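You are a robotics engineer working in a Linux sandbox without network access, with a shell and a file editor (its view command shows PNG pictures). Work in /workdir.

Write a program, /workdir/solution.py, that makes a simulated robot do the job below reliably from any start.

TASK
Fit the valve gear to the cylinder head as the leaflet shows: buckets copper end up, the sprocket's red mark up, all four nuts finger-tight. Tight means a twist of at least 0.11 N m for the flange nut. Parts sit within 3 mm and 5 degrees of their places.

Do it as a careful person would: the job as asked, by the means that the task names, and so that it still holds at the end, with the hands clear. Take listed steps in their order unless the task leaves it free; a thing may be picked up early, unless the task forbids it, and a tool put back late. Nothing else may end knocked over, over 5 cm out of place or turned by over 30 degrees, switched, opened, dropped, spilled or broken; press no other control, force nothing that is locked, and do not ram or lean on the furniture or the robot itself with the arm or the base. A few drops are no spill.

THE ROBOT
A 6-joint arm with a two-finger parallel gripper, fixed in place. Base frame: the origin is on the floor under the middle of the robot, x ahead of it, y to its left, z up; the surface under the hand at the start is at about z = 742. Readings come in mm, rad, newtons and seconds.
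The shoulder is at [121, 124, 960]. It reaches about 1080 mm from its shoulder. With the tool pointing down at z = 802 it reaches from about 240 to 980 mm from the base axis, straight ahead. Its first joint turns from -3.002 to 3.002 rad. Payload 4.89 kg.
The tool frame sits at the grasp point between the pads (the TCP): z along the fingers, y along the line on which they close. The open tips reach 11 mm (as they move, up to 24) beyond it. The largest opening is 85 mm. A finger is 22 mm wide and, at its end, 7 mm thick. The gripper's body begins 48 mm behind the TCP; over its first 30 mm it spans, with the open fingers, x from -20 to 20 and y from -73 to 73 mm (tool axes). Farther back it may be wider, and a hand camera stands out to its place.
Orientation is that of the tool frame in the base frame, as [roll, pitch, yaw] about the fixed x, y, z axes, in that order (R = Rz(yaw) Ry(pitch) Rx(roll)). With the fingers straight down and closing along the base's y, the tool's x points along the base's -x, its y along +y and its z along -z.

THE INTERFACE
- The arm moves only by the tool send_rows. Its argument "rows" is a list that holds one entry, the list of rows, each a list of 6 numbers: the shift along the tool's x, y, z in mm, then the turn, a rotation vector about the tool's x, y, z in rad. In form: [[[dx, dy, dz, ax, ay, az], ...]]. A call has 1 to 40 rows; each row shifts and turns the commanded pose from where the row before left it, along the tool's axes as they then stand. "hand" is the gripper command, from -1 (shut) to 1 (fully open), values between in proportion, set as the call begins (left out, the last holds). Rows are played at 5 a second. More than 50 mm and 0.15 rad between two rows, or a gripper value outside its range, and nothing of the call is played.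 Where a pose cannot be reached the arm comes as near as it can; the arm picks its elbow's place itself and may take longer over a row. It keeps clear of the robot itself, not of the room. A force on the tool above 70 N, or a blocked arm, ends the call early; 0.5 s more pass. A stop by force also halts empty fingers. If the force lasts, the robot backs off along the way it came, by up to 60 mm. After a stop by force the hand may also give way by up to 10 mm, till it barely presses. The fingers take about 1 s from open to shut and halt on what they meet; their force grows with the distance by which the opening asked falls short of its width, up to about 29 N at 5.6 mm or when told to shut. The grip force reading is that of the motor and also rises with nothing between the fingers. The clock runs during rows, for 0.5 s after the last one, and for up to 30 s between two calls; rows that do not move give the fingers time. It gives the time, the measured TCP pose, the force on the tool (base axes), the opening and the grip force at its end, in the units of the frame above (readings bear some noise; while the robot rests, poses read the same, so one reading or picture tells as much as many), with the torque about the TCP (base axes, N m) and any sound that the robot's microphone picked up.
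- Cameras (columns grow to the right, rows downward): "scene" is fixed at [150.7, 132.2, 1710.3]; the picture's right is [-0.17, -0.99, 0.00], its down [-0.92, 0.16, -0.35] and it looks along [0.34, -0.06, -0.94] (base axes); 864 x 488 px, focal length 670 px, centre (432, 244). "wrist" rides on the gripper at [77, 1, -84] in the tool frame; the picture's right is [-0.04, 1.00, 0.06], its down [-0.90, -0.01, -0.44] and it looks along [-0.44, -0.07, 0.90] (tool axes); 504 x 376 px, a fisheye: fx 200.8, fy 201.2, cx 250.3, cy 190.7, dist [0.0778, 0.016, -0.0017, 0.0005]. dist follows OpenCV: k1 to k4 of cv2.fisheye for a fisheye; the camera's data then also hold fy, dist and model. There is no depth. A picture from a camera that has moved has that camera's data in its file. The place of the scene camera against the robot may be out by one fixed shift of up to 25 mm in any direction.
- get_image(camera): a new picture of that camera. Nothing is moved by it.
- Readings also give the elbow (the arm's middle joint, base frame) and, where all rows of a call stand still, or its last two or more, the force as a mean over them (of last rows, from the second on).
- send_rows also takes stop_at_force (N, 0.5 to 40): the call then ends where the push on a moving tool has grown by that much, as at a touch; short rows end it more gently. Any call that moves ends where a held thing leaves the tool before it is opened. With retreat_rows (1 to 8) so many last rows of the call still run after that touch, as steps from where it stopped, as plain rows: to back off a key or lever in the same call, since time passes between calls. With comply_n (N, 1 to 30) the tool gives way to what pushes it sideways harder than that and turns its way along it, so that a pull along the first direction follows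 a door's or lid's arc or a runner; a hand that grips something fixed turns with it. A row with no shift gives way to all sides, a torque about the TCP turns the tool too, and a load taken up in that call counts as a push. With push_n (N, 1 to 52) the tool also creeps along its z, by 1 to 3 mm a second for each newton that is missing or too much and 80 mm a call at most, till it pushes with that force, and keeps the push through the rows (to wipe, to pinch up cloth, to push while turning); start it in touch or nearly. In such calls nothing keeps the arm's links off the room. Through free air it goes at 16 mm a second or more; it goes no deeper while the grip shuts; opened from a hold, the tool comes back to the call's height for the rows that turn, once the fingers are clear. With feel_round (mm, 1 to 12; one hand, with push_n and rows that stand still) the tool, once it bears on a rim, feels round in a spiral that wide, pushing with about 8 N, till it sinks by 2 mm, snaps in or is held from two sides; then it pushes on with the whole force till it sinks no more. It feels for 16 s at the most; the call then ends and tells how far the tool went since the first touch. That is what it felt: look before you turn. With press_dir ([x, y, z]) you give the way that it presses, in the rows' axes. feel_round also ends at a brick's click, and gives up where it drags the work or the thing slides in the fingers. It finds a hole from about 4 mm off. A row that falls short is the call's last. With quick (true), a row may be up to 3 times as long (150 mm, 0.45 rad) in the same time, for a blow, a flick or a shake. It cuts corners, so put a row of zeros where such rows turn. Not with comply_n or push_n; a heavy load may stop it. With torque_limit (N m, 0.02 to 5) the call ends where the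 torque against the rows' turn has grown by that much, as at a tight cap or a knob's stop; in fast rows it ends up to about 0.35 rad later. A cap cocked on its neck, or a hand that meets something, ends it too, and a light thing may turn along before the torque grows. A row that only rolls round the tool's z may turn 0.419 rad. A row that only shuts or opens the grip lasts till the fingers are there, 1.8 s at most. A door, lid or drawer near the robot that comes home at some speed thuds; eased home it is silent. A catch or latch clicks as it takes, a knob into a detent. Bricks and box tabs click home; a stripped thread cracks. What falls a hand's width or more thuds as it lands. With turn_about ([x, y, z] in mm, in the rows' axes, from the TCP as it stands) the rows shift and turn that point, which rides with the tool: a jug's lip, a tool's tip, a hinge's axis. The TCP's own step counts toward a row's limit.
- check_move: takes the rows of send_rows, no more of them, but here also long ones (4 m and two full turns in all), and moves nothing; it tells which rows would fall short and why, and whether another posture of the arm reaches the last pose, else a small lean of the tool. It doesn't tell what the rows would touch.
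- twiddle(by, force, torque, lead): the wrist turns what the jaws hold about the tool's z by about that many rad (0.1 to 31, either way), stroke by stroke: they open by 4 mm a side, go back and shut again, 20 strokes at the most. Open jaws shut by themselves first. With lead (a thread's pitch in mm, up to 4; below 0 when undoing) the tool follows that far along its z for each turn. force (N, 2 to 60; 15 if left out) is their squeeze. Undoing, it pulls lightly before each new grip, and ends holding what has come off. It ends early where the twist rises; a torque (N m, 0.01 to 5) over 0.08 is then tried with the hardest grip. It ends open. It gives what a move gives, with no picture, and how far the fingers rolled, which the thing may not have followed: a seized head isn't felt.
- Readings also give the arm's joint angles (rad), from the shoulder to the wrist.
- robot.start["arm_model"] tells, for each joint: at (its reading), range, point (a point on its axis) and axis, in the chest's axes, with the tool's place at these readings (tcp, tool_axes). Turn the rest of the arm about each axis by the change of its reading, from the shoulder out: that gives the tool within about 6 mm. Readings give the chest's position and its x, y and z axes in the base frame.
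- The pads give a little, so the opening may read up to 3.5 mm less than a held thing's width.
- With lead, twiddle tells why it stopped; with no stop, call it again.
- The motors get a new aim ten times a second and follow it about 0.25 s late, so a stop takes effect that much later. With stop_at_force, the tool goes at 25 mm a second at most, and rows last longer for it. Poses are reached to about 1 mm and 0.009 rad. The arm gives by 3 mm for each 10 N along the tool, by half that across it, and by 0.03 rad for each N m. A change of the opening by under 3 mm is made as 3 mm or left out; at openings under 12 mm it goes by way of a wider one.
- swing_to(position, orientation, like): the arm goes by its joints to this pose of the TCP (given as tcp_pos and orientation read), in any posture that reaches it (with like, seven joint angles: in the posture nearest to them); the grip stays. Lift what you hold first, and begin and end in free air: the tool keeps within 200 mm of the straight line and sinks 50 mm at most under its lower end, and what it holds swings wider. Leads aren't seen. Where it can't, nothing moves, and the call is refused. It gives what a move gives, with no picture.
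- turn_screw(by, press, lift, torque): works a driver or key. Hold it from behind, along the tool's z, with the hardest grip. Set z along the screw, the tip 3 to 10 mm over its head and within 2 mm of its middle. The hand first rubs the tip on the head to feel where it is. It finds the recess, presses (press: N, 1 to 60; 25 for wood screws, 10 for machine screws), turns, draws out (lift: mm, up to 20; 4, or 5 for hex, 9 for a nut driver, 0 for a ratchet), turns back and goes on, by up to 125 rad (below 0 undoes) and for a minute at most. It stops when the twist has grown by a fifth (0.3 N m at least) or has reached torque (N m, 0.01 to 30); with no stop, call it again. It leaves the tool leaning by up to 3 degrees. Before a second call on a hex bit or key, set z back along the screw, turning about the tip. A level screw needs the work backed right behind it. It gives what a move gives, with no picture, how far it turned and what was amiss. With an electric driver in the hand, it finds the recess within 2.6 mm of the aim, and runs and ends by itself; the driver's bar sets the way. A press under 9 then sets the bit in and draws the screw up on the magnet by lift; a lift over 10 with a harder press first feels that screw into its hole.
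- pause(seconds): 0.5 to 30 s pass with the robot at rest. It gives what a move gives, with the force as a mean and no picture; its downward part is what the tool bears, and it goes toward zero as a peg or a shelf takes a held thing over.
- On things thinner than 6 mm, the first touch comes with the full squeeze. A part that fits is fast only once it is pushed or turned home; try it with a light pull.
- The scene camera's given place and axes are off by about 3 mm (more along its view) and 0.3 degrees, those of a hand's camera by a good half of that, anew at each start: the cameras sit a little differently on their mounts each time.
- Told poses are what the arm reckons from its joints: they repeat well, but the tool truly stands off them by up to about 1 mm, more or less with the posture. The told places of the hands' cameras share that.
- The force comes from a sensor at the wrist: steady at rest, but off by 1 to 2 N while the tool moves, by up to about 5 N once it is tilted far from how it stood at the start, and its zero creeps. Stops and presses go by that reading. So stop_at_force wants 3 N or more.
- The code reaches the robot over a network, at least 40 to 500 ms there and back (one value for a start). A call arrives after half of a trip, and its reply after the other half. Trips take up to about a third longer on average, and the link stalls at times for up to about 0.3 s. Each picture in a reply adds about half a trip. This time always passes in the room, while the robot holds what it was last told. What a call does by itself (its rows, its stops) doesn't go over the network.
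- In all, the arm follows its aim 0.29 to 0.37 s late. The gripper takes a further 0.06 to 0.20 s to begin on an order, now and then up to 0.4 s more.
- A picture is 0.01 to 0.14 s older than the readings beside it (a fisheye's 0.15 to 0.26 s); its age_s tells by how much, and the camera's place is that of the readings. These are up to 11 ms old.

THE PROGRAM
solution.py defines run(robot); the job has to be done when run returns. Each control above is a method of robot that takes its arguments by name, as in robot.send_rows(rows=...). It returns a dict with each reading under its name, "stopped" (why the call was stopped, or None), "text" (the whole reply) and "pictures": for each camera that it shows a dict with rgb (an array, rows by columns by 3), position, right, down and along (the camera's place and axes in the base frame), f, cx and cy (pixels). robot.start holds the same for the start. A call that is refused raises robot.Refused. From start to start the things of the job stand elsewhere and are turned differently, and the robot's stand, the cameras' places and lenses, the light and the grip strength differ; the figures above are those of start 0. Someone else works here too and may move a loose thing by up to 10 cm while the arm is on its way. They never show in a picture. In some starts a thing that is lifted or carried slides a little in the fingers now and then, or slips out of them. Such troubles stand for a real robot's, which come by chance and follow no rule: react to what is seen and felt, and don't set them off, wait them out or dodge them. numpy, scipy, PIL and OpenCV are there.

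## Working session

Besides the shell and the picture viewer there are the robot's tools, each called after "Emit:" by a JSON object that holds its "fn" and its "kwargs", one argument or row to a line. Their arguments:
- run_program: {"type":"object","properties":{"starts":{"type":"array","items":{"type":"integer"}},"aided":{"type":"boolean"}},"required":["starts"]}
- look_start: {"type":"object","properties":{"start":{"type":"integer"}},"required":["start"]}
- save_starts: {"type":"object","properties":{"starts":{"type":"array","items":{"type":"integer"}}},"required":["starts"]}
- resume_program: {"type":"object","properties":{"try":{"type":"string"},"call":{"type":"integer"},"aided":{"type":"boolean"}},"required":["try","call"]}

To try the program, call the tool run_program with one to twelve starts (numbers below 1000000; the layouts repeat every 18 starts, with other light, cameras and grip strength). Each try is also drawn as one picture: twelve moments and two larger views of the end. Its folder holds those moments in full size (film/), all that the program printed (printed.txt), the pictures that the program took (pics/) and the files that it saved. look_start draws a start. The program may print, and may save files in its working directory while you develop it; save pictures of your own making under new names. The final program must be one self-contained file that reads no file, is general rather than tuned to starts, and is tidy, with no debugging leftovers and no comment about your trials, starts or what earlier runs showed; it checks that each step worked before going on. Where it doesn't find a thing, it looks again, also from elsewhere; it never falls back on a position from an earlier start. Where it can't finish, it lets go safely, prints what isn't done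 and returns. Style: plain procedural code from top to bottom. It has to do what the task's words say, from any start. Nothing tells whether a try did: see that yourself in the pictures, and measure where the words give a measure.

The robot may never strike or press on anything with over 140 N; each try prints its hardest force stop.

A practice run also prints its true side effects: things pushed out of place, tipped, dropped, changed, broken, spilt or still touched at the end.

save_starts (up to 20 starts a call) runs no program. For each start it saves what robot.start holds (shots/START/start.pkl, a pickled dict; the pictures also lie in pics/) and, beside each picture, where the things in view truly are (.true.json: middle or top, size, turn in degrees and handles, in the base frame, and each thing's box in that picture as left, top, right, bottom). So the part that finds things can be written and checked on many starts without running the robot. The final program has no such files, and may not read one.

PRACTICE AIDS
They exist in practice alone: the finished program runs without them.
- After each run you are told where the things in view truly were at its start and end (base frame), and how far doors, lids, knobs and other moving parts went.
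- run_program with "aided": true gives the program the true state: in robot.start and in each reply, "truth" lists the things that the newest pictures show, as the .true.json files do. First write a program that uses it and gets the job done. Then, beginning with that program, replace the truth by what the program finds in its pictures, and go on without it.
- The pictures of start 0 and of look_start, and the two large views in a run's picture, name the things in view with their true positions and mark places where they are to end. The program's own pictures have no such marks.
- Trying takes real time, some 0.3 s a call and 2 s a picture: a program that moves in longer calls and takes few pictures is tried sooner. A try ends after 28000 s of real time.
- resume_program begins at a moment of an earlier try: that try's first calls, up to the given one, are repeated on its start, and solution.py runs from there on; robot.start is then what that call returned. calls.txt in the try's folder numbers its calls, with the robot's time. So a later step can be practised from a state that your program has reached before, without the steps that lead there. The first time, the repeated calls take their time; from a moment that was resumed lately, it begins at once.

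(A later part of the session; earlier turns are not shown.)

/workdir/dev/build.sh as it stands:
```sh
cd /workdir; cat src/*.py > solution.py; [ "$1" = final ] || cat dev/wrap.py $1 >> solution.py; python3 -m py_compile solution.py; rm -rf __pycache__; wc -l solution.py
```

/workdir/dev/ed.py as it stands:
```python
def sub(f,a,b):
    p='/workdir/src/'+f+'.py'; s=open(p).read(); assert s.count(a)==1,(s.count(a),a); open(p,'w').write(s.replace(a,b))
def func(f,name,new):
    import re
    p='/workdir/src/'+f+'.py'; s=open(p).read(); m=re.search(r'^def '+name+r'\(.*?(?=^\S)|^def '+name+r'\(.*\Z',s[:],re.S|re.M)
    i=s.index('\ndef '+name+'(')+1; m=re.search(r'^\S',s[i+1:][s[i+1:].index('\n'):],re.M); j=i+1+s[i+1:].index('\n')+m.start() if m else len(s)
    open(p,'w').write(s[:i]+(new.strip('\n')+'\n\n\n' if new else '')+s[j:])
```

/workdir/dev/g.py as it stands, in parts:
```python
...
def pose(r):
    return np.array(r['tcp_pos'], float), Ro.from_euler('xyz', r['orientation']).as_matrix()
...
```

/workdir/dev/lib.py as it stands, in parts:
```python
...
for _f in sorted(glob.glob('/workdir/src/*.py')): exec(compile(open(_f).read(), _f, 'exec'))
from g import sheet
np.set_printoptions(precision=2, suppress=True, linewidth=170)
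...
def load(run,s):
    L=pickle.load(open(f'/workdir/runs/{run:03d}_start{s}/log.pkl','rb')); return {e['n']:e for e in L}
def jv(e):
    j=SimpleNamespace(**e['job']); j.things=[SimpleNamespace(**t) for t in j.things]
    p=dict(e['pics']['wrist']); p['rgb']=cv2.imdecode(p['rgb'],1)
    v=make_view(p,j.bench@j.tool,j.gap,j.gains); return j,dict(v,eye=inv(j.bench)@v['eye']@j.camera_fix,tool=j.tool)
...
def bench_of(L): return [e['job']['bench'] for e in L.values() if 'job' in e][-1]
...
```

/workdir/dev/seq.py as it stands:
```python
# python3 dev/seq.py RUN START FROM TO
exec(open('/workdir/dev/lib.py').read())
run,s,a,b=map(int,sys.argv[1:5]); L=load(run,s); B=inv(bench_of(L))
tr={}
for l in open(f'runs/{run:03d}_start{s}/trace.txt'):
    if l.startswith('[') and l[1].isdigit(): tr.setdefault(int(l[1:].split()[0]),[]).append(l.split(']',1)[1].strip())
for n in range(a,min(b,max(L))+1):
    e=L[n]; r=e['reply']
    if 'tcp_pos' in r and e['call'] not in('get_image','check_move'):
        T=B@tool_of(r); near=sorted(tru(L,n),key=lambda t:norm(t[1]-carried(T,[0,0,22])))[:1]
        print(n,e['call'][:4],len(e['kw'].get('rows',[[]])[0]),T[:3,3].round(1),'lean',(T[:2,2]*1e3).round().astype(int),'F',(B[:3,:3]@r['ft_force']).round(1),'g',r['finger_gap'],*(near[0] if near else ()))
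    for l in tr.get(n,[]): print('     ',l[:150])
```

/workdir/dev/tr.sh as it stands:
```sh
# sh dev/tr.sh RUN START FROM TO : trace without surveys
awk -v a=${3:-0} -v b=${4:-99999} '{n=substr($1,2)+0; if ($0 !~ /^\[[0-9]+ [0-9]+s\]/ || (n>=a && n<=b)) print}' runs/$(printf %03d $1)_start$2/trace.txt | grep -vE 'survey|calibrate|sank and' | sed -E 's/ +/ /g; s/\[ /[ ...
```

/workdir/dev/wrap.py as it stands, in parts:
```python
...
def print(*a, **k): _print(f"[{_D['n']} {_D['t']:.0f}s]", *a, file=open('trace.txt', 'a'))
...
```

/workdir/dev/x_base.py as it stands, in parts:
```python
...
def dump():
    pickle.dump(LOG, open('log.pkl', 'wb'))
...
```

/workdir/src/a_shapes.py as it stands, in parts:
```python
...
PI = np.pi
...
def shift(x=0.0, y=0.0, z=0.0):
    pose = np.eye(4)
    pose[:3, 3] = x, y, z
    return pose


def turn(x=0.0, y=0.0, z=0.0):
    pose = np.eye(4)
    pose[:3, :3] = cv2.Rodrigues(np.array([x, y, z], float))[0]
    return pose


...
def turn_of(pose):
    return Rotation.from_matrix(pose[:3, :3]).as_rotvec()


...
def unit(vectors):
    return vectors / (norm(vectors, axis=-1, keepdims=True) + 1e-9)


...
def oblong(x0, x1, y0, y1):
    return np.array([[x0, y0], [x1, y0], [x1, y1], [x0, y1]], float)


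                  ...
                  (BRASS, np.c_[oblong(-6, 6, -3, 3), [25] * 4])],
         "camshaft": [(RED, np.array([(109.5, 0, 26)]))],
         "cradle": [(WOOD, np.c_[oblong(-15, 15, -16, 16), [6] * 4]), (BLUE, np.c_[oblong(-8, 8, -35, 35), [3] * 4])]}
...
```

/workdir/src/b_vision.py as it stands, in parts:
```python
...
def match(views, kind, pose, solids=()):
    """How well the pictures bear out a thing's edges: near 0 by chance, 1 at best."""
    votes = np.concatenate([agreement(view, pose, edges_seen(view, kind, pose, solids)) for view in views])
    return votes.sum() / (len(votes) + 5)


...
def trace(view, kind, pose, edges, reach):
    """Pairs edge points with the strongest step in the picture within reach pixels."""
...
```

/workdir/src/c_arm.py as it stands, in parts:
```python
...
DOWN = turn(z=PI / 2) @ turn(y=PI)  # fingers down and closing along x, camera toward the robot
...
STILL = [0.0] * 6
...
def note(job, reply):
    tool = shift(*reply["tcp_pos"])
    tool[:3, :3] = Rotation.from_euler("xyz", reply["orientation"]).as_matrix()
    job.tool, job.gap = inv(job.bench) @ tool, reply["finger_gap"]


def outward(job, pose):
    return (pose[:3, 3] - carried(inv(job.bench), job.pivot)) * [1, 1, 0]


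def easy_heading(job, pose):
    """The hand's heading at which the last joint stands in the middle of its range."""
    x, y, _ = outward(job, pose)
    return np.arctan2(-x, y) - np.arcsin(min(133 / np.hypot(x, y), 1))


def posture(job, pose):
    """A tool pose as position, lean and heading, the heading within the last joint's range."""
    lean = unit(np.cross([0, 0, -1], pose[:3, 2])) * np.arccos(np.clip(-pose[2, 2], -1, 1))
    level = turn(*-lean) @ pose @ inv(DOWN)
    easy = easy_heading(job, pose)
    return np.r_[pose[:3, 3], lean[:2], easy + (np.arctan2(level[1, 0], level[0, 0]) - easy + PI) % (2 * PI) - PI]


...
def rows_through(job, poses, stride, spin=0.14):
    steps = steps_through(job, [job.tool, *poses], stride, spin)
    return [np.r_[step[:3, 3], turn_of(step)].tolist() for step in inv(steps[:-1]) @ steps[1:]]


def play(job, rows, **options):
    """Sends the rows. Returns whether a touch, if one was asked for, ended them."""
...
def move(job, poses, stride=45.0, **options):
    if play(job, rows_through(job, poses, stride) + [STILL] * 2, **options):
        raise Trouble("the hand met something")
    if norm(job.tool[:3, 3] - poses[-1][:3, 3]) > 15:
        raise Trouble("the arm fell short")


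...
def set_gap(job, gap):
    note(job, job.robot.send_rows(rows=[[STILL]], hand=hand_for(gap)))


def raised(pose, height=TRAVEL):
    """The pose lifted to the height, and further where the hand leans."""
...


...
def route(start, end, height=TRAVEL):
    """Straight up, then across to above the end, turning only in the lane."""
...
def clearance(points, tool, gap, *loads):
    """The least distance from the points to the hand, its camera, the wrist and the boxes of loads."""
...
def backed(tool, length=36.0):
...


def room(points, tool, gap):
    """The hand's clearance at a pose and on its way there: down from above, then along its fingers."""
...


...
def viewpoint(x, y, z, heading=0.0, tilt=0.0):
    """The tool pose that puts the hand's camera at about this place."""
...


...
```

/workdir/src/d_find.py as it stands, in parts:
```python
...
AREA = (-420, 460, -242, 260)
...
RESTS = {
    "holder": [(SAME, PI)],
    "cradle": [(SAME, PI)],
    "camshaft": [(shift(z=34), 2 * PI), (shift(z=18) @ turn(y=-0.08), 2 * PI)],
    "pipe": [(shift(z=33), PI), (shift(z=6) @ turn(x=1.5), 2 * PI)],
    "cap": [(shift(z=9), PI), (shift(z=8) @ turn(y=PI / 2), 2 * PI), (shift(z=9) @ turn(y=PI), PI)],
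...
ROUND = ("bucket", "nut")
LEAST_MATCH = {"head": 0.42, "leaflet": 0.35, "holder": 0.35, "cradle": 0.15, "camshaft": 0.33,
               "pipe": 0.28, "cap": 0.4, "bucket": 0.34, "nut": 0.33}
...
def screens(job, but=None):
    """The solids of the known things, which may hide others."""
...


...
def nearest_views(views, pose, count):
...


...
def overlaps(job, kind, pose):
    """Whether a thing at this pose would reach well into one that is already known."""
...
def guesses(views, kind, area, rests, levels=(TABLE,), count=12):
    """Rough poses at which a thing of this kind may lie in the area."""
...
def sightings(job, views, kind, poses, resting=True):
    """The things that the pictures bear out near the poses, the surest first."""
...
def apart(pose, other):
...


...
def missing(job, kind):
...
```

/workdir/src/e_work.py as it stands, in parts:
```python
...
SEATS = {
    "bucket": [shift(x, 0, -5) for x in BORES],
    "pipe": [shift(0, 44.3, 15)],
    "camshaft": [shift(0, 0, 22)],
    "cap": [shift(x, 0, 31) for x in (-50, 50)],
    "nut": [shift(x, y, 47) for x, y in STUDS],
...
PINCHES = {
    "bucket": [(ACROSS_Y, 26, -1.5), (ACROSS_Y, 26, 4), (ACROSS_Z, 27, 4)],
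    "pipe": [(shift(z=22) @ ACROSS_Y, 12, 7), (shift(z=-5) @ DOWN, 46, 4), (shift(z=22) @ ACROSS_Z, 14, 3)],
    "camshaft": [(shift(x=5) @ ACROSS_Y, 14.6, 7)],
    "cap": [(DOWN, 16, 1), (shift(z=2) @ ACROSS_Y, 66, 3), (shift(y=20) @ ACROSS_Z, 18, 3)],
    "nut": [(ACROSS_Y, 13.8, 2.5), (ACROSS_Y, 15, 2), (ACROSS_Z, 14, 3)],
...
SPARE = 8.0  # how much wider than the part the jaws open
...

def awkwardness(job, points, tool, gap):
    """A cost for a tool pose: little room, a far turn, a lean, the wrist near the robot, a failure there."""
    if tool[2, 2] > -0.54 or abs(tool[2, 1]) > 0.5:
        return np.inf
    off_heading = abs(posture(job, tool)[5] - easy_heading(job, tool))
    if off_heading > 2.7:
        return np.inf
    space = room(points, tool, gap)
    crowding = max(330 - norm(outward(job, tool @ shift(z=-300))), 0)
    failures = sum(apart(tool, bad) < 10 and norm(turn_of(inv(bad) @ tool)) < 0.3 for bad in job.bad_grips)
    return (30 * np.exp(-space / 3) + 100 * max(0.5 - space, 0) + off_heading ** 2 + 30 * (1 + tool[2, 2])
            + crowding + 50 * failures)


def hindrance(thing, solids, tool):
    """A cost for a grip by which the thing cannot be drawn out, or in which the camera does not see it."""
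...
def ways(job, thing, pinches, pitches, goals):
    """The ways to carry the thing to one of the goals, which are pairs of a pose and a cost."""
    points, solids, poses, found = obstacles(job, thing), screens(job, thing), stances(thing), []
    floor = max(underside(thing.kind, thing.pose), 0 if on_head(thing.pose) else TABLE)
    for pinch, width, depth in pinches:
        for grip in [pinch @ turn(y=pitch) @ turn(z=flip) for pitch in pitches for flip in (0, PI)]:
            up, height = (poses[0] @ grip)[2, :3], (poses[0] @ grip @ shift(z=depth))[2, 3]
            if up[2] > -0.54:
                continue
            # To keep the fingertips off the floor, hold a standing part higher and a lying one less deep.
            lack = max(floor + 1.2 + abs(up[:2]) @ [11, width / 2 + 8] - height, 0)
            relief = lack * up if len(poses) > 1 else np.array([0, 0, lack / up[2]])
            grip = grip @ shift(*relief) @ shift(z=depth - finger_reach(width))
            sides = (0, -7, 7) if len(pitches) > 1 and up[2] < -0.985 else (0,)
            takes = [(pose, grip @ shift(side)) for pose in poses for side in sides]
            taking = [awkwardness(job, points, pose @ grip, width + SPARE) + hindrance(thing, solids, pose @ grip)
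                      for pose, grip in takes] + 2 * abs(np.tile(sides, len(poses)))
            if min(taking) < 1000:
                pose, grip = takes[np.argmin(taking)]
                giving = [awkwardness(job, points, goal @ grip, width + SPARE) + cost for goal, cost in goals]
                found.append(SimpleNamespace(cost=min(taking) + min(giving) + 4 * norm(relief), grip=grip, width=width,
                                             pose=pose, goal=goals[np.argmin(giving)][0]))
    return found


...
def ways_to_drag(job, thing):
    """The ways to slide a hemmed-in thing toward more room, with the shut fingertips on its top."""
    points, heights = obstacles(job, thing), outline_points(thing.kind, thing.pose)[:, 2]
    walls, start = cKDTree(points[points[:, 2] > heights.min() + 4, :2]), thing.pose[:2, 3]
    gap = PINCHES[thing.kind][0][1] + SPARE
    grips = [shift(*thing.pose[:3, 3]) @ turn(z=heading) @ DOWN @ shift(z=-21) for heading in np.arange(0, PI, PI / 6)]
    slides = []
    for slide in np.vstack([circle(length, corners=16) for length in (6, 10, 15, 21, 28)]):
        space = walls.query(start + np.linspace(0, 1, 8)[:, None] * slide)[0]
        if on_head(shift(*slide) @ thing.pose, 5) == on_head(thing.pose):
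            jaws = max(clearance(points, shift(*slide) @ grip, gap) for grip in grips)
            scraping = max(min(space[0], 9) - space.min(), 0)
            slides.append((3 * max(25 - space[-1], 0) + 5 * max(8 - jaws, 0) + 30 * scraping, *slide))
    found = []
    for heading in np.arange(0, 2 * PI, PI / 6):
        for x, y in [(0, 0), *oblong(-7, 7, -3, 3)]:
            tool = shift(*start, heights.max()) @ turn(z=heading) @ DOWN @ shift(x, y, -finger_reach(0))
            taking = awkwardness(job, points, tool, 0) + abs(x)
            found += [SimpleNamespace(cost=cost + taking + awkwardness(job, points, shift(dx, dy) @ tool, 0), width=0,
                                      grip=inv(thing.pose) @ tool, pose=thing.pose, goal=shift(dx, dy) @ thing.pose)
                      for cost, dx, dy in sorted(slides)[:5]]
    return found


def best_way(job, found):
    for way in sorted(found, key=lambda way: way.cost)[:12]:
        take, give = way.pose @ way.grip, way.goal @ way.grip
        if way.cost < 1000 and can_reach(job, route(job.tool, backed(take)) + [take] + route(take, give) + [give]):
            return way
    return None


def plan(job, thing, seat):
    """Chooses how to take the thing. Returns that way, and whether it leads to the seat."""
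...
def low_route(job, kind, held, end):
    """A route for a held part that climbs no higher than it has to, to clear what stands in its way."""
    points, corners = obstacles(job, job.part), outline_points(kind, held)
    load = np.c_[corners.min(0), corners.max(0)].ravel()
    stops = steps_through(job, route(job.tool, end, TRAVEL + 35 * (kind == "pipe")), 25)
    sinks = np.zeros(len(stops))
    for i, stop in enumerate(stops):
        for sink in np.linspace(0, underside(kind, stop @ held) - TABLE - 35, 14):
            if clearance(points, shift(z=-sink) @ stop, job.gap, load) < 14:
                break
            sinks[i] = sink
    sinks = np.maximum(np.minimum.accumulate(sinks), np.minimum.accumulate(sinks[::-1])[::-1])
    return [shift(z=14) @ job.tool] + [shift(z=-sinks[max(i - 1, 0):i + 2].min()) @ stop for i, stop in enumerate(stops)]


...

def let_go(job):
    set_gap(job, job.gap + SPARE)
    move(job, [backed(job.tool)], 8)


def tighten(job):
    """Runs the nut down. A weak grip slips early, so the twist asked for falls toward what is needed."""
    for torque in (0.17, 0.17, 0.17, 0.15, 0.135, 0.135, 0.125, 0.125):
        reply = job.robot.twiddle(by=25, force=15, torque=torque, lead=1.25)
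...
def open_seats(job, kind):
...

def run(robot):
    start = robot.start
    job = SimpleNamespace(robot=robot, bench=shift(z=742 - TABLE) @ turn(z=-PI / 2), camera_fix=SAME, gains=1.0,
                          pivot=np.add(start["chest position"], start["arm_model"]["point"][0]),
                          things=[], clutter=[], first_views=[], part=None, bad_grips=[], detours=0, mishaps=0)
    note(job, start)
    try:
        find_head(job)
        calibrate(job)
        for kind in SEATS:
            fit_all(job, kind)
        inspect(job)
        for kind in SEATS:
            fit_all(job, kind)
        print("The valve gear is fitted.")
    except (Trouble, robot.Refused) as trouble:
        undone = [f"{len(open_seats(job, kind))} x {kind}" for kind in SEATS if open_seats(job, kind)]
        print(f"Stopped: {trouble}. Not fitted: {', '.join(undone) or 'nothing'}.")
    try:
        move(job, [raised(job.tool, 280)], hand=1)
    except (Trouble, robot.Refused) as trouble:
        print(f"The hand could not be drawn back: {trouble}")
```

View /workdir/v/a.png

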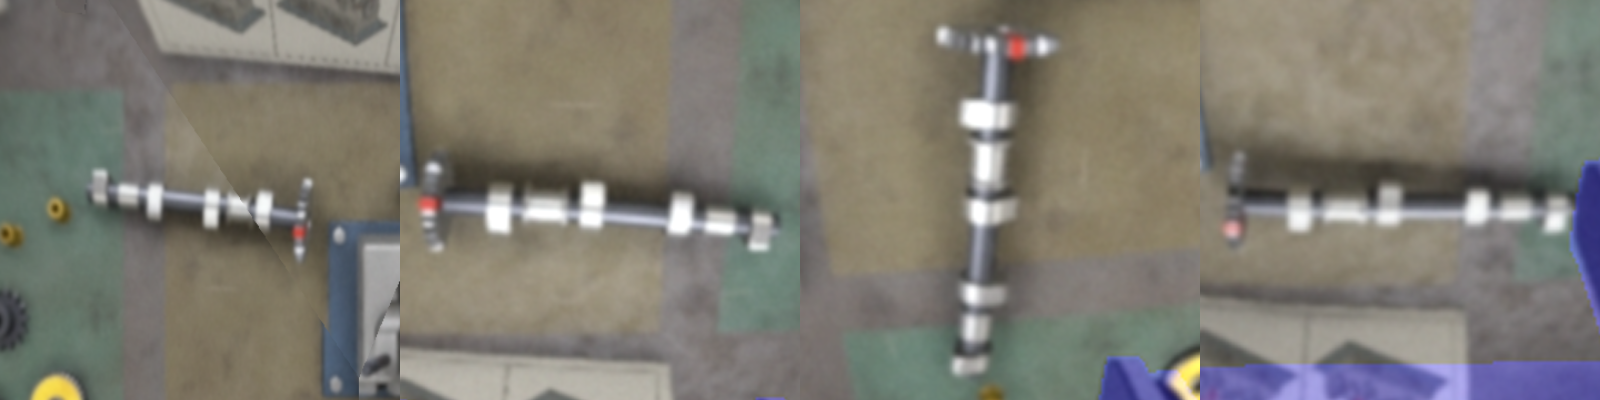

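```bash
cd /workdir && cat > dev/t20.py <<'E'
exec(open('/workdir/dev/lib.py').read())
from multiprocessing import Pool
for k in LEAST_MATCH: LEAST_MATCH[k]=0.05
def one(d):
    L=load(int(d[5:8]),int(d.split('start')[1])); ns=[n for n in L if 'pics' in L[n] and L[n]['job']['things']][:10]
    views=[jv(L[n])[1] for n in ns[:9]]; job=jv(L[ns[9]])[0]
    job.things=[t for t in job.things if not t.loose]; out={}
    for kind in ("camshaft", "pipe", "cap", "bucket", "nut"):
        poses=guesses(views,kind,AREA,RESTS[kind][:2 if kind=='camshaft' else 1],count=10*len(SEATS[kind])); r=[]
        for t in sightings(job,views,kind,poses):
            if (kind=='nut' and t.pose[0,3]<-290) or overlaps(job,kind,t.pose): continue
            r.append((match(nearest_views(views,t.pose,3),kind,t.pose,screens(job)),t.score,*t.pose[:2,3]))
            if missing(job,kind): job.things.append(t)
        out[kind]=r
    return out
ds=sorted(glob.glob('runs/02[134]_start*'))
R=Pool(2).map(one,ds); pickle.dump((ds,R),open('dev/t20.pkl','wb'))
for kind in SEATS:
    n=len(SEATS[kind]); T=np.array([x for r in R for x in r[kind][:n]]); F=np.array([x for r in R for x in r[kind][n:]]).reshape(-1,4)
    print(kind,'true edges',np.sort(T[:,0])[:6],np.median(T[:,0]).round(2),'score',np.sort(T[:,1])[:6],'\n    false edges',np.sort(F[:,0])[-6:],'score',np.sort(F[:,1])[-6:])
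E
timeout 570 python3 dev/t20.py; for a in "23 133" "24 135" "24 138" "24 150"; do sh dev/tr.sh $a | grep -B1 -A2 'not where' | cut -c1-110; done
```

```text
bucket true edges [0.61 0.62 0.64 0.64 0.67 0.67] 0.74 score [0.84 0.85 0.85 0.86 0.88 0.88] 
    false edges [0.18 0.18 0.23 0.24 0.33 0.34] score [0.31 0.31 0.34 0.35 0.44 0.46]
pipe true edges [0.5  0.54 0.56 0.56 0.57 0.58] 0.61 score [0.76 0.79 0.8  0.81 0.82 0.83] 
    false edges [0.08 0.09 0.15 0.16 0.22 0.22] score [0.21 0.23 0.29 0.33 0.34 0.36]
camshaft true edges [0.1  0.29 0.38 0.39 0.4  0.4 ] 0.43 score [0.13 0.55 0.59 0.61 0.62 0.67] 
    false edges [0.16 0.16 0.17 0.18 0.21 0.24] score [0.35 0.37 0.38 0.38 0.4  0.48]
cap true edges [0.65 0.65 0.66 0.67 0.67 0.67] 0.75 score [0.95 0.95 0.96 0.97 0.97 0.97] 
    false edges [0.42 0.45 0.45 0.45 0.46 0.47] score [0.7  0.7  0.71 0.71 0.72 0.75]
nut true edges [0.48 0.52 0.53 0.53 0.53 0.53] 0.62 score [0.75 0.77 0.77 0.77 0.78 0.78] 
    false edges [0.17 0.17 0.21 0.23 0.24 0.26] score [0.36 0.39 0.39 0.4  0.42 0.44]
[65] plan bucket direct True cost 13 w 26 take [-217 37.8 -13.1 0 0 0.3] give [-25 0 25.5 0 0 -1.6] room 20.0
[69] Trying again: the bucket is not where it was
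[101] examine bucket [-149 10 -39] -> [-149.4 10.1 -38.3] [0.9 -0.3 -66.7] 1.02
[102] plan bucket direct True cost 13 w 26 take [-180.5 -73.7 -13.3 0 0 0.3] give [-25 0 25.5 0 0 -1.6] room 2
[60] plan bucket direct True cost 13 w 26 take [-155.4 118.7 -12.7 0 0 0.3] give [-25 0 25.5 0 0 -1.6] room 20
[64] Trying again: the bucket is not where it was
[96] examine bucket [-246 83 -38] -> [-246.5 83 -37.9] [0.7 0.6 0] 1.03
[97] plan bucket direct True cost 13 w 26 take [-246.2 82.7 -12.5 0 0 0.5] give [-25 0 25.5 0 0 -1.6] room 20.
[111] plan bucket direct True cost 12 w 26 take [161.6 -123.5 -13 0 0 -0.8] give [75 0 25.5 0 0 -1.6] room 20.
[115] Trying again: the bucket is not where it was
[147] examine bucket [82 -138 -38] -> [82.5 -137.6 -38.2] [0 0.6 109.5] 0.98
[148] plan bucket direct True cost 12 w 26 take [82.4 -137.4 -12.7 0 0 -0.7] give [75 0 25.5 0 0 -1.6] room 18
[105] plan bucket direct True cost 13 w 26 take [-205.8 -48.6 -13.1 0 0 0.3] give [-25 0 25.5 0 0 1.6] room 20
[107] Trying again: the bucket is not where it was
[139] examine bucket [-129 -100 -39] -> [-129.1 -100.5 -38.4] [-0.3 0.9 162.4] 0.97
[140] plan bucket direct True cost 13 w 26 take [-129.5 -100.5 -12.9 0 0 0.2] give [-25 0 25.5 0 0 1.6] room 1
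```

```bash
cd /workdir && cat > dev/t21.py <<'E'
exec(open('/workdir/dev/lib.py').read())
ds,R=pickle.load(open('dev/t20.pkl','rb'))
cases=[]
for d,r in zip(ds,R):
    L=load(int(d[5:8]),int(d.split('start')[1])); ns=[n for n in L if 'pics' in L[n] and L[n]['job']['things']]
    T=[t['pose'] for n in ns for t in L[n]['job']['things'] if t['kind']=='camshaft'][0]
    cases.append((d,[L[n] for n in ns[:10]],T))
    if r['camshaft'][0][1]<0.66: print(d,np.array(r['camshaft'][:2]).round(2).tolist(),T[:3,3],Rotation.from_matrix(T[:3,:3]).as_euler('xyz',degrees=True))
pickle.dump(cases,open('dev/t21.pkl','wb'))
E
python3 dev/t21.py; cat > dev/t22.py <<'E'
exec(open('/workdir/dev/lib.py').read())
from multiprocessing import Pool
cases=pickle.load(open('dev/t21.pkl','rb'))
def one(i):
    d,es,T=cases[i]; views=[jv(e)[1] for e in es[:9]]
    poses=guesses(views,'camshaft',AREA,RESTS['camshaft'],count=10)
    return d[5:].replace('_start',':')+' '+','.join(str(i) for i,p in enumerate(poses) if norm((p-T)[:2,3])<14 and p[:3,0]@T[:3,0]>0.95)
print(' | '.join(Pool(2).map(one,range(len(cases)))))
E
python3 dev/t22.py
```

```text
runs/021_start110 [[0.38, 0.55, 122.46, -157.96], [0.21, 0.38, 122.44, -158.36]] [ 122.64 -158.24  -33.81] [  10.41   -4.27 -161.07]
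runs/023_start126 [[0.1, 0.13, -25.22, -114.45], [0.09, 0.1, -36.03, -154.45]] [-135.47 -230.14  -34.26] [ 9.05 -4.55  5.11]
runs/024_start137 [[0.43, 0.62, 80.91, -183.57], [0.1, 0.1, 36.99, -145.71]] [  80.91 -183.57  -34.36] [10.73 -4.41 17.47]
runs/024_start138 [[0.29, 0.59, -254.12, 77.28], [0.09, 0.09, 26.23, -154.93]] [-254.12   77.69  -33.95] [ 8.63 -4.82 -6.11]
runs/024_start150 [[0.42, 0.61, -25.03, -154.94], [0.11, 0.11, -52.82, -154.92]] [ -25.03 -154.94  -18.33] [-0.09  0.13 -0.06]
021:110 4,10 | 021:111 10 | 021:112 0 | 021:113 0,3 | 021:114 0 | 021:115 0 | 021:116 0 | 021:117 0 | 021:118 10 | 021:119 10 | 021:120 0,10 | 021:121 0 | 023:122 10 | 023:123 0 | 023:124 10 | 023:125 0 | 023:126  | 023:127 0 | 023:128 2,10 | 023:129 10 | 023:130 0,2 | 023:131 0,8 | 023:132 0,6 | 023:133 0 | 024:134 0 | 024:135 0,3 | 024:136 10 | 024:137 10 | 024:138 13 | 024:139 0 | 024:140 10 | 024:144 10 | 024:147 10 | 024:150 0 | 024:158 11 | 024:168 0
```

```bash
cd /workdir && cat > dev/q.py <<'E'
from ed import *
sub('d_find','(shift(z=18) @ turn(y=-0.08), 2 * PI)','(shift(z=18) @ turn(y=-0.08) @ turn(x=0.17), 2 * PI)')
sub('d_find','"camshaft": 0.33','"camshaft": 0.25')
sub('a_shapes','np.array([(109.5, 0, 26)])','np.c_[oblong(108, 111, -1.5, 1.5), [26] * 4]')
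E
(cd dev && python3 q.py); python3 dev/t22.py; sh dev/tr.sh 24 140 286 760 | grep -E 'examine|plan|Trying|pick' | cut -c1-150;  sh dev/tr.sh 24 135 200 400 | grep -E 'examine|plan|Trying|pick' | cut -c1-150; for r in "140 322 326" "140 393 396" "140 464 467" "140 601 604" "135 217 220" "135 288 291"; do python3 dev/seq.py 24 $r | grep send | tail -2; done
```

```text
021:110 1,10,17 | 021:111 5,10 | 021:112 0,11 | 021:113 0,1,10 | 021:114 0,1,11 | 021:115 0,3,13 | 021:116 0,2,15 | 021:117 0,6 | 021:118 10 | 021:119 10 | 021:120 0,10 | 021:121 0,14 | 023:122 10 | 023:123 0,4 | 023:124 10 | 023:125 0,3 | 023:126 10 | 023:127 0,5,10 | 023:128 0,10,14 | 023:129 10 | 023:130 0,1,10 | 023:131 0,2,10 | 023:132 0,1,10 | 023:133 0,12 | 024:134 0,3 | 024:135 0,1,10 | 024:136 10 | 024:137 10 | 024:138 6,10 | 024:139 0,12 | 024:140 10 | 024:144 10 | 024:147 9,10 | 024:150 0 | 024:158 10 | 024:168 0,9,11
[286] Trying again: stopped in row 9: the held thing left the tool; the commanded pose is now the measured one
[318] examine pipe [-275 -38 -19] -> [-294.5 -30.4 -40.4] [-92.8 -20.3 -107.1] 1.01
[319] plan pipe direct False cost 73 w 46 take [-278.6 -26 -16.3 -0.1 0.7 1.2] give [-205 -118.3 -6 -1 0 0] room 20.0
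[326] Trying again: the jaws do not hold the pipe as they should
[388] examine pipe [-294 -29 -41] -> [-295.9 -35 -40.7] [-92.1 -19.7 -105.9] 1.02
[389] plan pipe direct False cost 125 w 46 take [-280.5 -30.4 -16.4 -0.1 0.7 1.2] give [-205 -118.4 -6.1 -1 0 0] room 20.0
[396] Trying again: the jaws do not hold the pipe as they should
[458] examine pipe [-297 -35 -41] -> [-299.1 -40.5 -40.8] [-92.4 -19.7 -110.8] 1.00
[459] plan pipe direct False cost 89 w 46 take [-276.2 -40.4 -17.8 0.1 0.9 1.1] give [-204.9 -119.3 1.7 -0.8 0 -0] room 10.5
[467] Trying again: the jaws do not hold the pipe as they should
[529] examine pipe [-299 -41 -41] -> [-299.3 -41.1 -40.7] [92.1 19.8 67.7] 1.01
[531] plan pipe direct False cost 0 w 0 take [-299.3 -41.1 -6.7 0 0 0] give [-320.3 -41.1 -6.7 0 0 0] room 20.0
[534] Trying again: the fingertips did not come down on the part
[596] examine pipe [-299 -41 -41] -> [-299.1 -41.3 -40.3] [-92.5 -19.7 -111.6] 0.99
[597] plan pipe direct False cost 139 w 46 take [-276.2 -41.5 -17.3 0.1 0.9 1] give [-204.9 -119.3 1.7 -0.8 0 -0] room 10.8
[604] Trying again: the jaws do not hold the pipe as they should
[666] examine pipe [-300 -41 -40] -> [-299.6 -41.6 -40.7] [-92.2 -19.7 -113.5] 1.00
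[667] plan pipe direct False cost 144 w 14 take [-277.6 -48.2 -20.8 -0.1 0.1 -0.4] give [-252.6 31.6 -23.9 0.2 0.1 0.8] room 20.0
[679] pick pipe at [-299.7 -41.3 -41] held [1.08 21.7 23.56] gap 15.8
[697] examine pipe [-270 20 -46] -> [-269.5 20.5 -45.9] [86.4 0.2 135.3] 1.04
[698] plan pipe direct False cost 55 w 46 take [-264.6 25.6 -25.4 -0.4 0.4 2.4] give [-205 -124.6 -10.2 -1 0 0] room 20.0
[707] pick pipe at [-269.4 20.8 -46.2] held [4.33 0.43 22.17] gap 45.2
[708] Trying again: stopped in row 25: the held thing left the tool; the commanded pose is now the measured one
[740] examine pipe [-329 -71 -19] -> nothing
[752] examine pipe [-290 -188 -19] -> [-276.7 -169.3 -45.5] [86.7 -0.3 -37.9] 1.05
[753] plan pipe direct False cost 50 w 46 take [-281.3 -174.9 -25 0.4 -0.3 -0.7] give [-205 -124.5 -10.2 -1 0 0] room 19.8
[208] examine pipe [-125 -53 -19] -> [-134 -32.6 -39.7] [91.4 -24.5 5.6] 1.04
[209] plan pipe direct False cost 90 w 46 take [-143.8 -47.6 -15.1 0.7 -0.3 0.2] give [-204.8 -117.7 -5.3 -1 0 0] room 3.5
[220] Trying again: the jaws do not hold the pipe as they should
[282] examine pipe [-134 -33 -40] -> [-134.1 -32.5 -39.8] [91.4 -24.4 5.3] 1.02
[283] plan pipe direct False cost 140 w 46 take [-143.9 -47.3 -15.3 0.7 -0.3 0.2] give [-204.8 -117.8 -5.3 -1 0 0] room 3.6
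[291] Trying again: the jaws do not hold the pipe as they should
[353] examine pipe [-134 -32 -40] -> [-133.9 -32.5 -39.9] [91.3 -24.6 4.6] 1.03
[354] plan pipe direct False cost 153 w 14 take [-140.6 -55.6 -21.3 0.1 -0.4 1.7] give [-204.5 -35.5 -23.5 0.1 0.1 -0.8] room 6.5
[363] pick pipe at [-134.1 -32.4 -40.1] held [-0.02 -21.69 20.4] gap 16.1
[381] examine pipe [-190 -50 -46] -> [-190.7 -49.4 -46.1] [87 -0.1 -135.1] 1.04
[382] plan pipe direct False cost 56 w 46 take [-195.8 -44.2 -25.7 -0.4 -0.4 -2.4] give [-204.8 -125.1 -10.3 -1 0 0] room 20.0
[390] pick pipe at [-190.6 -49.4 -46.3] held [3.79 0.12 20.49] gap 45.3
325 send 18 [-277.2  -25.1  -16.5] lean [-650  -90] F [-1.3 -0.4  0.9] g 54.1
326 send 1 [-277.2  -25.   -16.3] lean [-650  -90] F [-1.4 -0.9  0.6] g 0.0
395 send 17 [-280.2  -29.5  -17.2] lean [-643 -108] F [-1.9 -1.   0.6] g 54.5
396 send 1 [-280.1  -29.3  -17. ] lean [-641 -109] F [-2.1 -0.7  0.9] g 0.0
466 send 18 [-275.2  -39.6  -17.2] lean [-764   51] F [-2.3 -1.4  1.6] g 54.1
467 send 1 [-274.9  -39.5  -16.8] lean [-767   48] F [-2.4 -0.7  3. ] g 22.1
603 send 17 [-274.8  -41.1  -17.6] lean [-770   62] F [-2.7 -1.5  1.8] g 54.5
604 send 1 [-274.5  -41.2  -16.8] lean [-767   59] F [-2.2 -1.4  4.2] g 22.1
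219 send 18 [-144.4  -48.2  -14.4] lean [285 605] F [-1.3 -0.3  0.4] g 54.2
220 send 1 [-144.5  -48.3  -14.4] lean [285 604] F [-1.1 -0.6  0.4] g 0.0
290 send 17 [-144.8  -48.3  -15.7] lean [278 608] F [-1.4 -0.6  0.6] g 54.2
291 send 1 [-144.   -48.7  -15.2] lean [283 606] F [-1.4 -0.6  0.5] g 0.0
```

```bash
cd /workdir && cat > dev/q.py <<'E'
from ed import *
func('e_work','awkwardness','''def awkwardness(job, points, tool, gap):
    """A cost for a tool pose: little room, a far turn, a lean, the wrist too near or far, a failure there."""
    if tool[2, 2] > -0.54 or abs(tool[2, 1]) > 0.5:
        return np.inf
    off_heading = abs(posture(job, tool)[5] - easy_heading(job, tool))
    if off_heading > 2.7:
        return np.inf
    space = room(points, tool, gap)
    reach = norm(outward(job, backed(tool, 300)))
    strain = max(330 - reach, 0) + 0.5 * max(reach - 860, 0)
    failures = sum(1 + (norm(turn_of(inv(bad) @ tool)) < 0.3)
                   for bad in job.bad_grips if apart(tool, bad) < 20 and abs(bad[:3, 1] @ tool[:3, 1]) > 0.95)
    return (30 * np.exp(-space / 3) + 100 * max(0.5 - space, 0) + off_heading ** 2 + 30 * (1 + tool[2, 2])
            + strain + 30 * failures)
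''')
sub('e_work','''            up, height = (poses[0] @ grip)[2, :3], (poses[0] @ grip @ shift(z=depth))[2, 3]
            if up[2] > -0.54:
                continue
            # To keep the fingertips off the floor, hold a standing part higher and a lying one less deep.
            lack = max(floor + 1.2 + abs(up[:2]) @ [11, width / 2 + 8] - height, 0)
            relief = lack * up if len(poses) > 1 else np.array([0, 0, lack / up[2]])
''','''            up, height = (poses[0] @ grip)[2, :3], (poses[0] @ grip)[2, 3]
            if up[2] > -0.54:
                continue
            # To keep the fingertips off the floor, hold a standing part higher and a lying one less deep.
            bite = height - floor - 1.2 - abs(up[1]) * (width / 2 + 8)
            lack = max(11 * abs(up[0]) - depth * up[2] - bite, 0)
            relief = lack * up if len(poses) > 1 else np.array([0, 0, lack / up[2]])
            weakness = 4 * norm(relief) + 60 * max(2.5 - bite, 0)
''')
sub('e_work','min(taking) + min(giving) + 4 * norm(relief), grip','min(taking) + min(giving) + weakness, grip')
sub('e_work','''    walls, start = cKDTree(points[points[:, 2] > heights.min() + 4, :2]), thing.pose[:2, 3]
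    gap = PINCHES[thing.kind][0][1] + SPARE
    grips = [shift(*thing.pose[:3, 3]) @ turn(z=heading) @ DOWN @ shift(z=-21) for heading in np.arange(0, PI, PI / 6)]
''','''    pinch, width, _ = PINCHES[thing.kind][0]
    walls, start = cKDTree(points[points[:, 2] > heights.min() + 4, :2]), (thing.pose @ pinch)[:2, 3]
    grips = [shift(*start, thing.pose[2, 3] + 21) @ turn(z=heading) @ DOWN for heading in np.arange(0, PI, PI / 6)]
''')
sub('e_work','clearance(points, shift(*slide) @ grip, gap)','clearance(points, shift(*slide) @ grip, width + SPARE)')
func('e_work','best_way','''def best_way(job, found):
    """The cheapest of the ways that the arm can follow, up to where it has drawn back again."""
    for way in sorted(found, key=lambda way: way.cost)[:12]:
        take, give = way.pose @ way.grip, way.goal @ way.grip
        stops = [*route(job.tool, backed(take)), take, *route(take, give), give, raised(backed(give))]
        if way.cost < 1000 and can_reach(job, stops):
            return way
    return None
''')
func('e_work','let_go','''def let_go(job):
    """Opens the jaws and draws the hand back; at the end of its reach, also upright and toward the robot."""
    set_gap(job, job.gap + SPARE)
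    play(job, rows_through(job, [backed(job.tool)], 8) + [STILL] * 2)
    if not can_reach(job, [raised(job.tool)]):
        nearer = job.tool[:3, 3] - 60 * unit(outward(job, job.tool))
        move(job, [raised(shift(*nearer) @ turn(z=posture(job, job.tool)[5]) @ DOWN)], 10)
''')
sub('e_work','''    return [shift(z=14) @ job.tool] + [shift(z=-sinks[max(i - 1, 0):i + 2].min()) @ stop for i, stop in enumerate(stops)]
''','''    stops = [shift(z=-sinks[max(i - 1, 0):i + 2].min()) @ stop for i, stop in enumerate(stops)]
    return [shift(z=14) @ job.tool] + stops
''')
E
(cd dev && python3 q.py); awk 'length>120{print FILENAME":"FNR": "$0}' src/*.py; cat > dev/t23.py <<'E'
# replans the logged plan calls that were not direct: python3 dev/t23.py RUN [STARTS]
exec(open('/workdir/dev/lib.py').read())
import re
from multiprocessing import Pool
can_reach=lambda *a: True
def one(d):
    out=[]; lines=[l for l in open(d+'/trace.txt') if 'direct False' in l]
    if not lines: return out
    L=load(int(d[5:8]),int(d.split('start')[1]))
    for l in lines:
        n=int(l[1:].split()[0]); m=re.search(r'plan (\w+) direct False cost (\S+) w (\S+)',l)
        e=next(L[k] for k in L if k>n and 'pics' in L[k]); job=jv(e)[0]; job.bad_grips=[]; job.mishaps=0
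        thing=min([t for t in job.things if t.kind==m[1] and t.loose],key=lambda t:norm((t.pose-job.tool)[:2,3]),default=None)
        if thing is None: continue
        try: w,direct=plan(job,thing,open_seats(job,m[1])[0])
        except Trouble: out.append(f"{d[14:]}:{n} NONE"); continue
        out.append(f"{d[14:]}:{n} {m[1]} {m[2]}/{m[3]} -> {w.cost:.0f}/{w.width}{'D'*direct}")
    return out
print(' | '.join(x for o in Pool(2).map(one,sorted(glob.glob(f'runs/{int(sys.argv[1]):03d}_start*'))) for x in o))
E
timeout 560 python3 dev/t23.py 24; cat dev/x6.py
```

```text
135:209 pipe 90/46 -> 153/14 | 135:283 pipe 140/46 -> 153/14 | 135:354 pipe 153/14 -> 153/14 | 135:382 pipe 56/46 -> 56/46 | 135:720 nut 18/15 -> 18/15 | 136:145 bucket 21/26 -> 21/26 | 138:222 bucket 166/27 -> 166/27 | 138:249 bucket 14/26 -> 14/26 | 138:295 bucket 15/26 -> 15/26 | 138:599 cap 8/66 -> 8/66 | 138:692 cap 39/66 -> 39/66 | 140:198 bucket 157/27 -> 157/27 | 140:227 bucket 15/26 -> 15/26 | 140:319 pipe 73/46 -> 142/14 | 140:389 pipe 125/46 -> 144/14 | 140:459 pipe 89/46 -> 143/14 | 140:531 pipe 0/0 -> 144/14 | 140:597 pipe 139/46 -> 143/14 | 140:667 pipe 144/14 -> 144/14 | 140:698 pipe 55/46 -> 55/46 | 140:753 pipe 50/46 -> 50/46 | 140:960 cap 141/18 -> 141/18 | 140:989 cap 30/66 -> 30/66 | 147:195 cap 7/66 -> 7/66 | 150:182 bucket 158/26 -> 158/26 | 150:215 bucket 16/26 -> 16/26 | 150:454 nut 8/15 -> 8/15 | 158:163 bucket 171/27 -> 171/27 | 158:191 bucket 19/26 -> 19/26 | 158:286 pipe 50/46 -> 50/46 | 168:141 bucket 18/26 -> 18/26 | 168:340 nut 6/15 -> 6/15

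# practice only: lets parts fall on purpose
_rng = np.random.default_rng(); _insert = insert; _left = {'bucket': 1, 'pipe': 1, 'cap': int(_rng.random() < .6), 'nut': 2, 'camshaft': int(_rng.random() < .5)}
def insert(job, kind, way, held):
    if _left[kind] and apart(way.goal, SAME) < 110:
        _left[kind] -= 1
        over = shift(z=ENTRY[kind][0] - ENTRY[kind][1] + 18) @ way.goal @ inv(held)
        rows = rows_through(job, low_route(job, kind, held, over) + [over], 25)
        play(job, rows[:_rng.integers(max(3, len(rows) // 2 * (kind == 'nut')), len(rows) + 1)] + [STILL])
        if kind != 'camshaft' and job.tool[1, 3] < 60: move(job, [stirred(job.tool, [0, 0, 0, *_rng.uniform(-.2, .2, 2), 0])], 20)
        job.robot.send_rows(rows=[[STILL]], hand=hand_for(job.gap + 25)); set_gap(job, 0)
        raise Trouble(f'TEST DROP {kind} {job.tool[:3, 3].round()}')
    return _insert(job, kind, way, held)
```

```bash
cd /workdir && python3 - <<'E'
exec(open('/workdir/dev/lib.py').read().replace('from g import sheet',''))
B=bench_of(load(24,138))
open('dev/x8.py','w').write(f'''
def run(robot):
    job = SimpleNamespace(robot=robot, bench=np.array({B.tolist()}), pivot=np.array([60, 0, 960.]))
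    note(job, robot.start); let_go(job); _print(posture(job, job.tool))
    move(job, [viewpoint(40, -160, 230)]); _print(posture(job, job.tool))
''')
E
sh dev/build.sh dev/x8.py
```

```text
1534 solution.py
```

Emit:
{"fn": "resume_program", "kwargs": {
  "try": "024_start138",
  "call": 709
}}

```text
start 138: the program ran to its end; ended at 1904 s after 5 calls; force stops 0; side effects: none; picture: runs/025_start138/film.png
truly, at the start (base frame, mm): tappet bucket middle [603.0, -232.0, 746.0], turned -165.0 degrees; tappet bucket middle [211.0, -470.0, 746.0], turned 125.0 degrees; tappet bucket middle [523.0, -273.0, 746.0], turned -145.0 degrees; tappet bucket middle [375.0, -372.0, 746.0], turned -39.0 degrees; camshaft middle [647.0, -355.0, 751.0], turned -145.0 degrees; bearing cap middle [487.0, -502.0, 742.0], turned 113.0 degrees; bearing cap middle [327.0, -769.0, 742.0], turned 101.0 degrees; oil pipe middle [474.0, -214.0, 766.0], turned -139.0 degrees; flange nut middle [326.0, -417.0, 740.0], turned -126.0 degrees; flange nut middle [432.0, -553.0, 740.0], turned 23.0 degrees; flange nut middle [294.0, -528.0, 740.0], turned 133.0 degrees; flange nut middle [373.0, -600.0, 740.0], turned 55.0 degrees; large yellow gear middle [652.0, -160.0, 740.0], turned -167.0 degrees; pillar nut middle [745.0, -269.0, 740.0], turned -121.0 degrees; chain sprocket middle [734.0, -173.0, 740.0], turned -171.0 degrees; large red gear middle [697.0, -98.0, 740.0], turned -179.0 degrees
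truly, at the end (base frame, mm): tappet bucket middle [395.0, -474.0, 780.0], turned 95.0 degrees; tappet bucket middle [357.0, -506.0, 780.0], turned 60.0 degrees; tappet bucket middle [471.0, -409.0, 780.0], turned 120.0 degrees; tappet bucket middle [433.0, -441.0, 780.0], turned -128.0 degrees; camshaft middle [405.0, -465.0, 806.0], turned -139.0 degrees; bearing cap middle [262.0, -617.0, 741.0], turned -49.0 degrees; bearing cap middle [452.0, -424.0, 816.0], turned -138.0 degrees; oil pipe middle [443.0, -490.0, 800.0], turned 41.0 degrees; flange nut middle [329.0, -418.0, 740.0], turned -127.0 degrees; flange nut middle [432.0, -553.0, 740.0], turned 23.0 degrees; flange nut middle [294.0, -528.0, 740.0], turned 133.0 degrees; flange nut middle [373.0, -600.0, 740.0], turned 55.0 degrees; valve gear leaflet middle [639.0, -617.0, 865.0], turned -143.0 degrees; scrap tray middle [100.0, -654.0, 748.0], turned -117.0 degrees
[198.4    6.02 105.82   0.     0.     0.  ]
[ 39.46 -79.86 146.93  -0.     0.     0.  ]
```

```bash
cd /workdir && sh dev/build.sh dev/x6.py
```

```text
1542 solution.py
```

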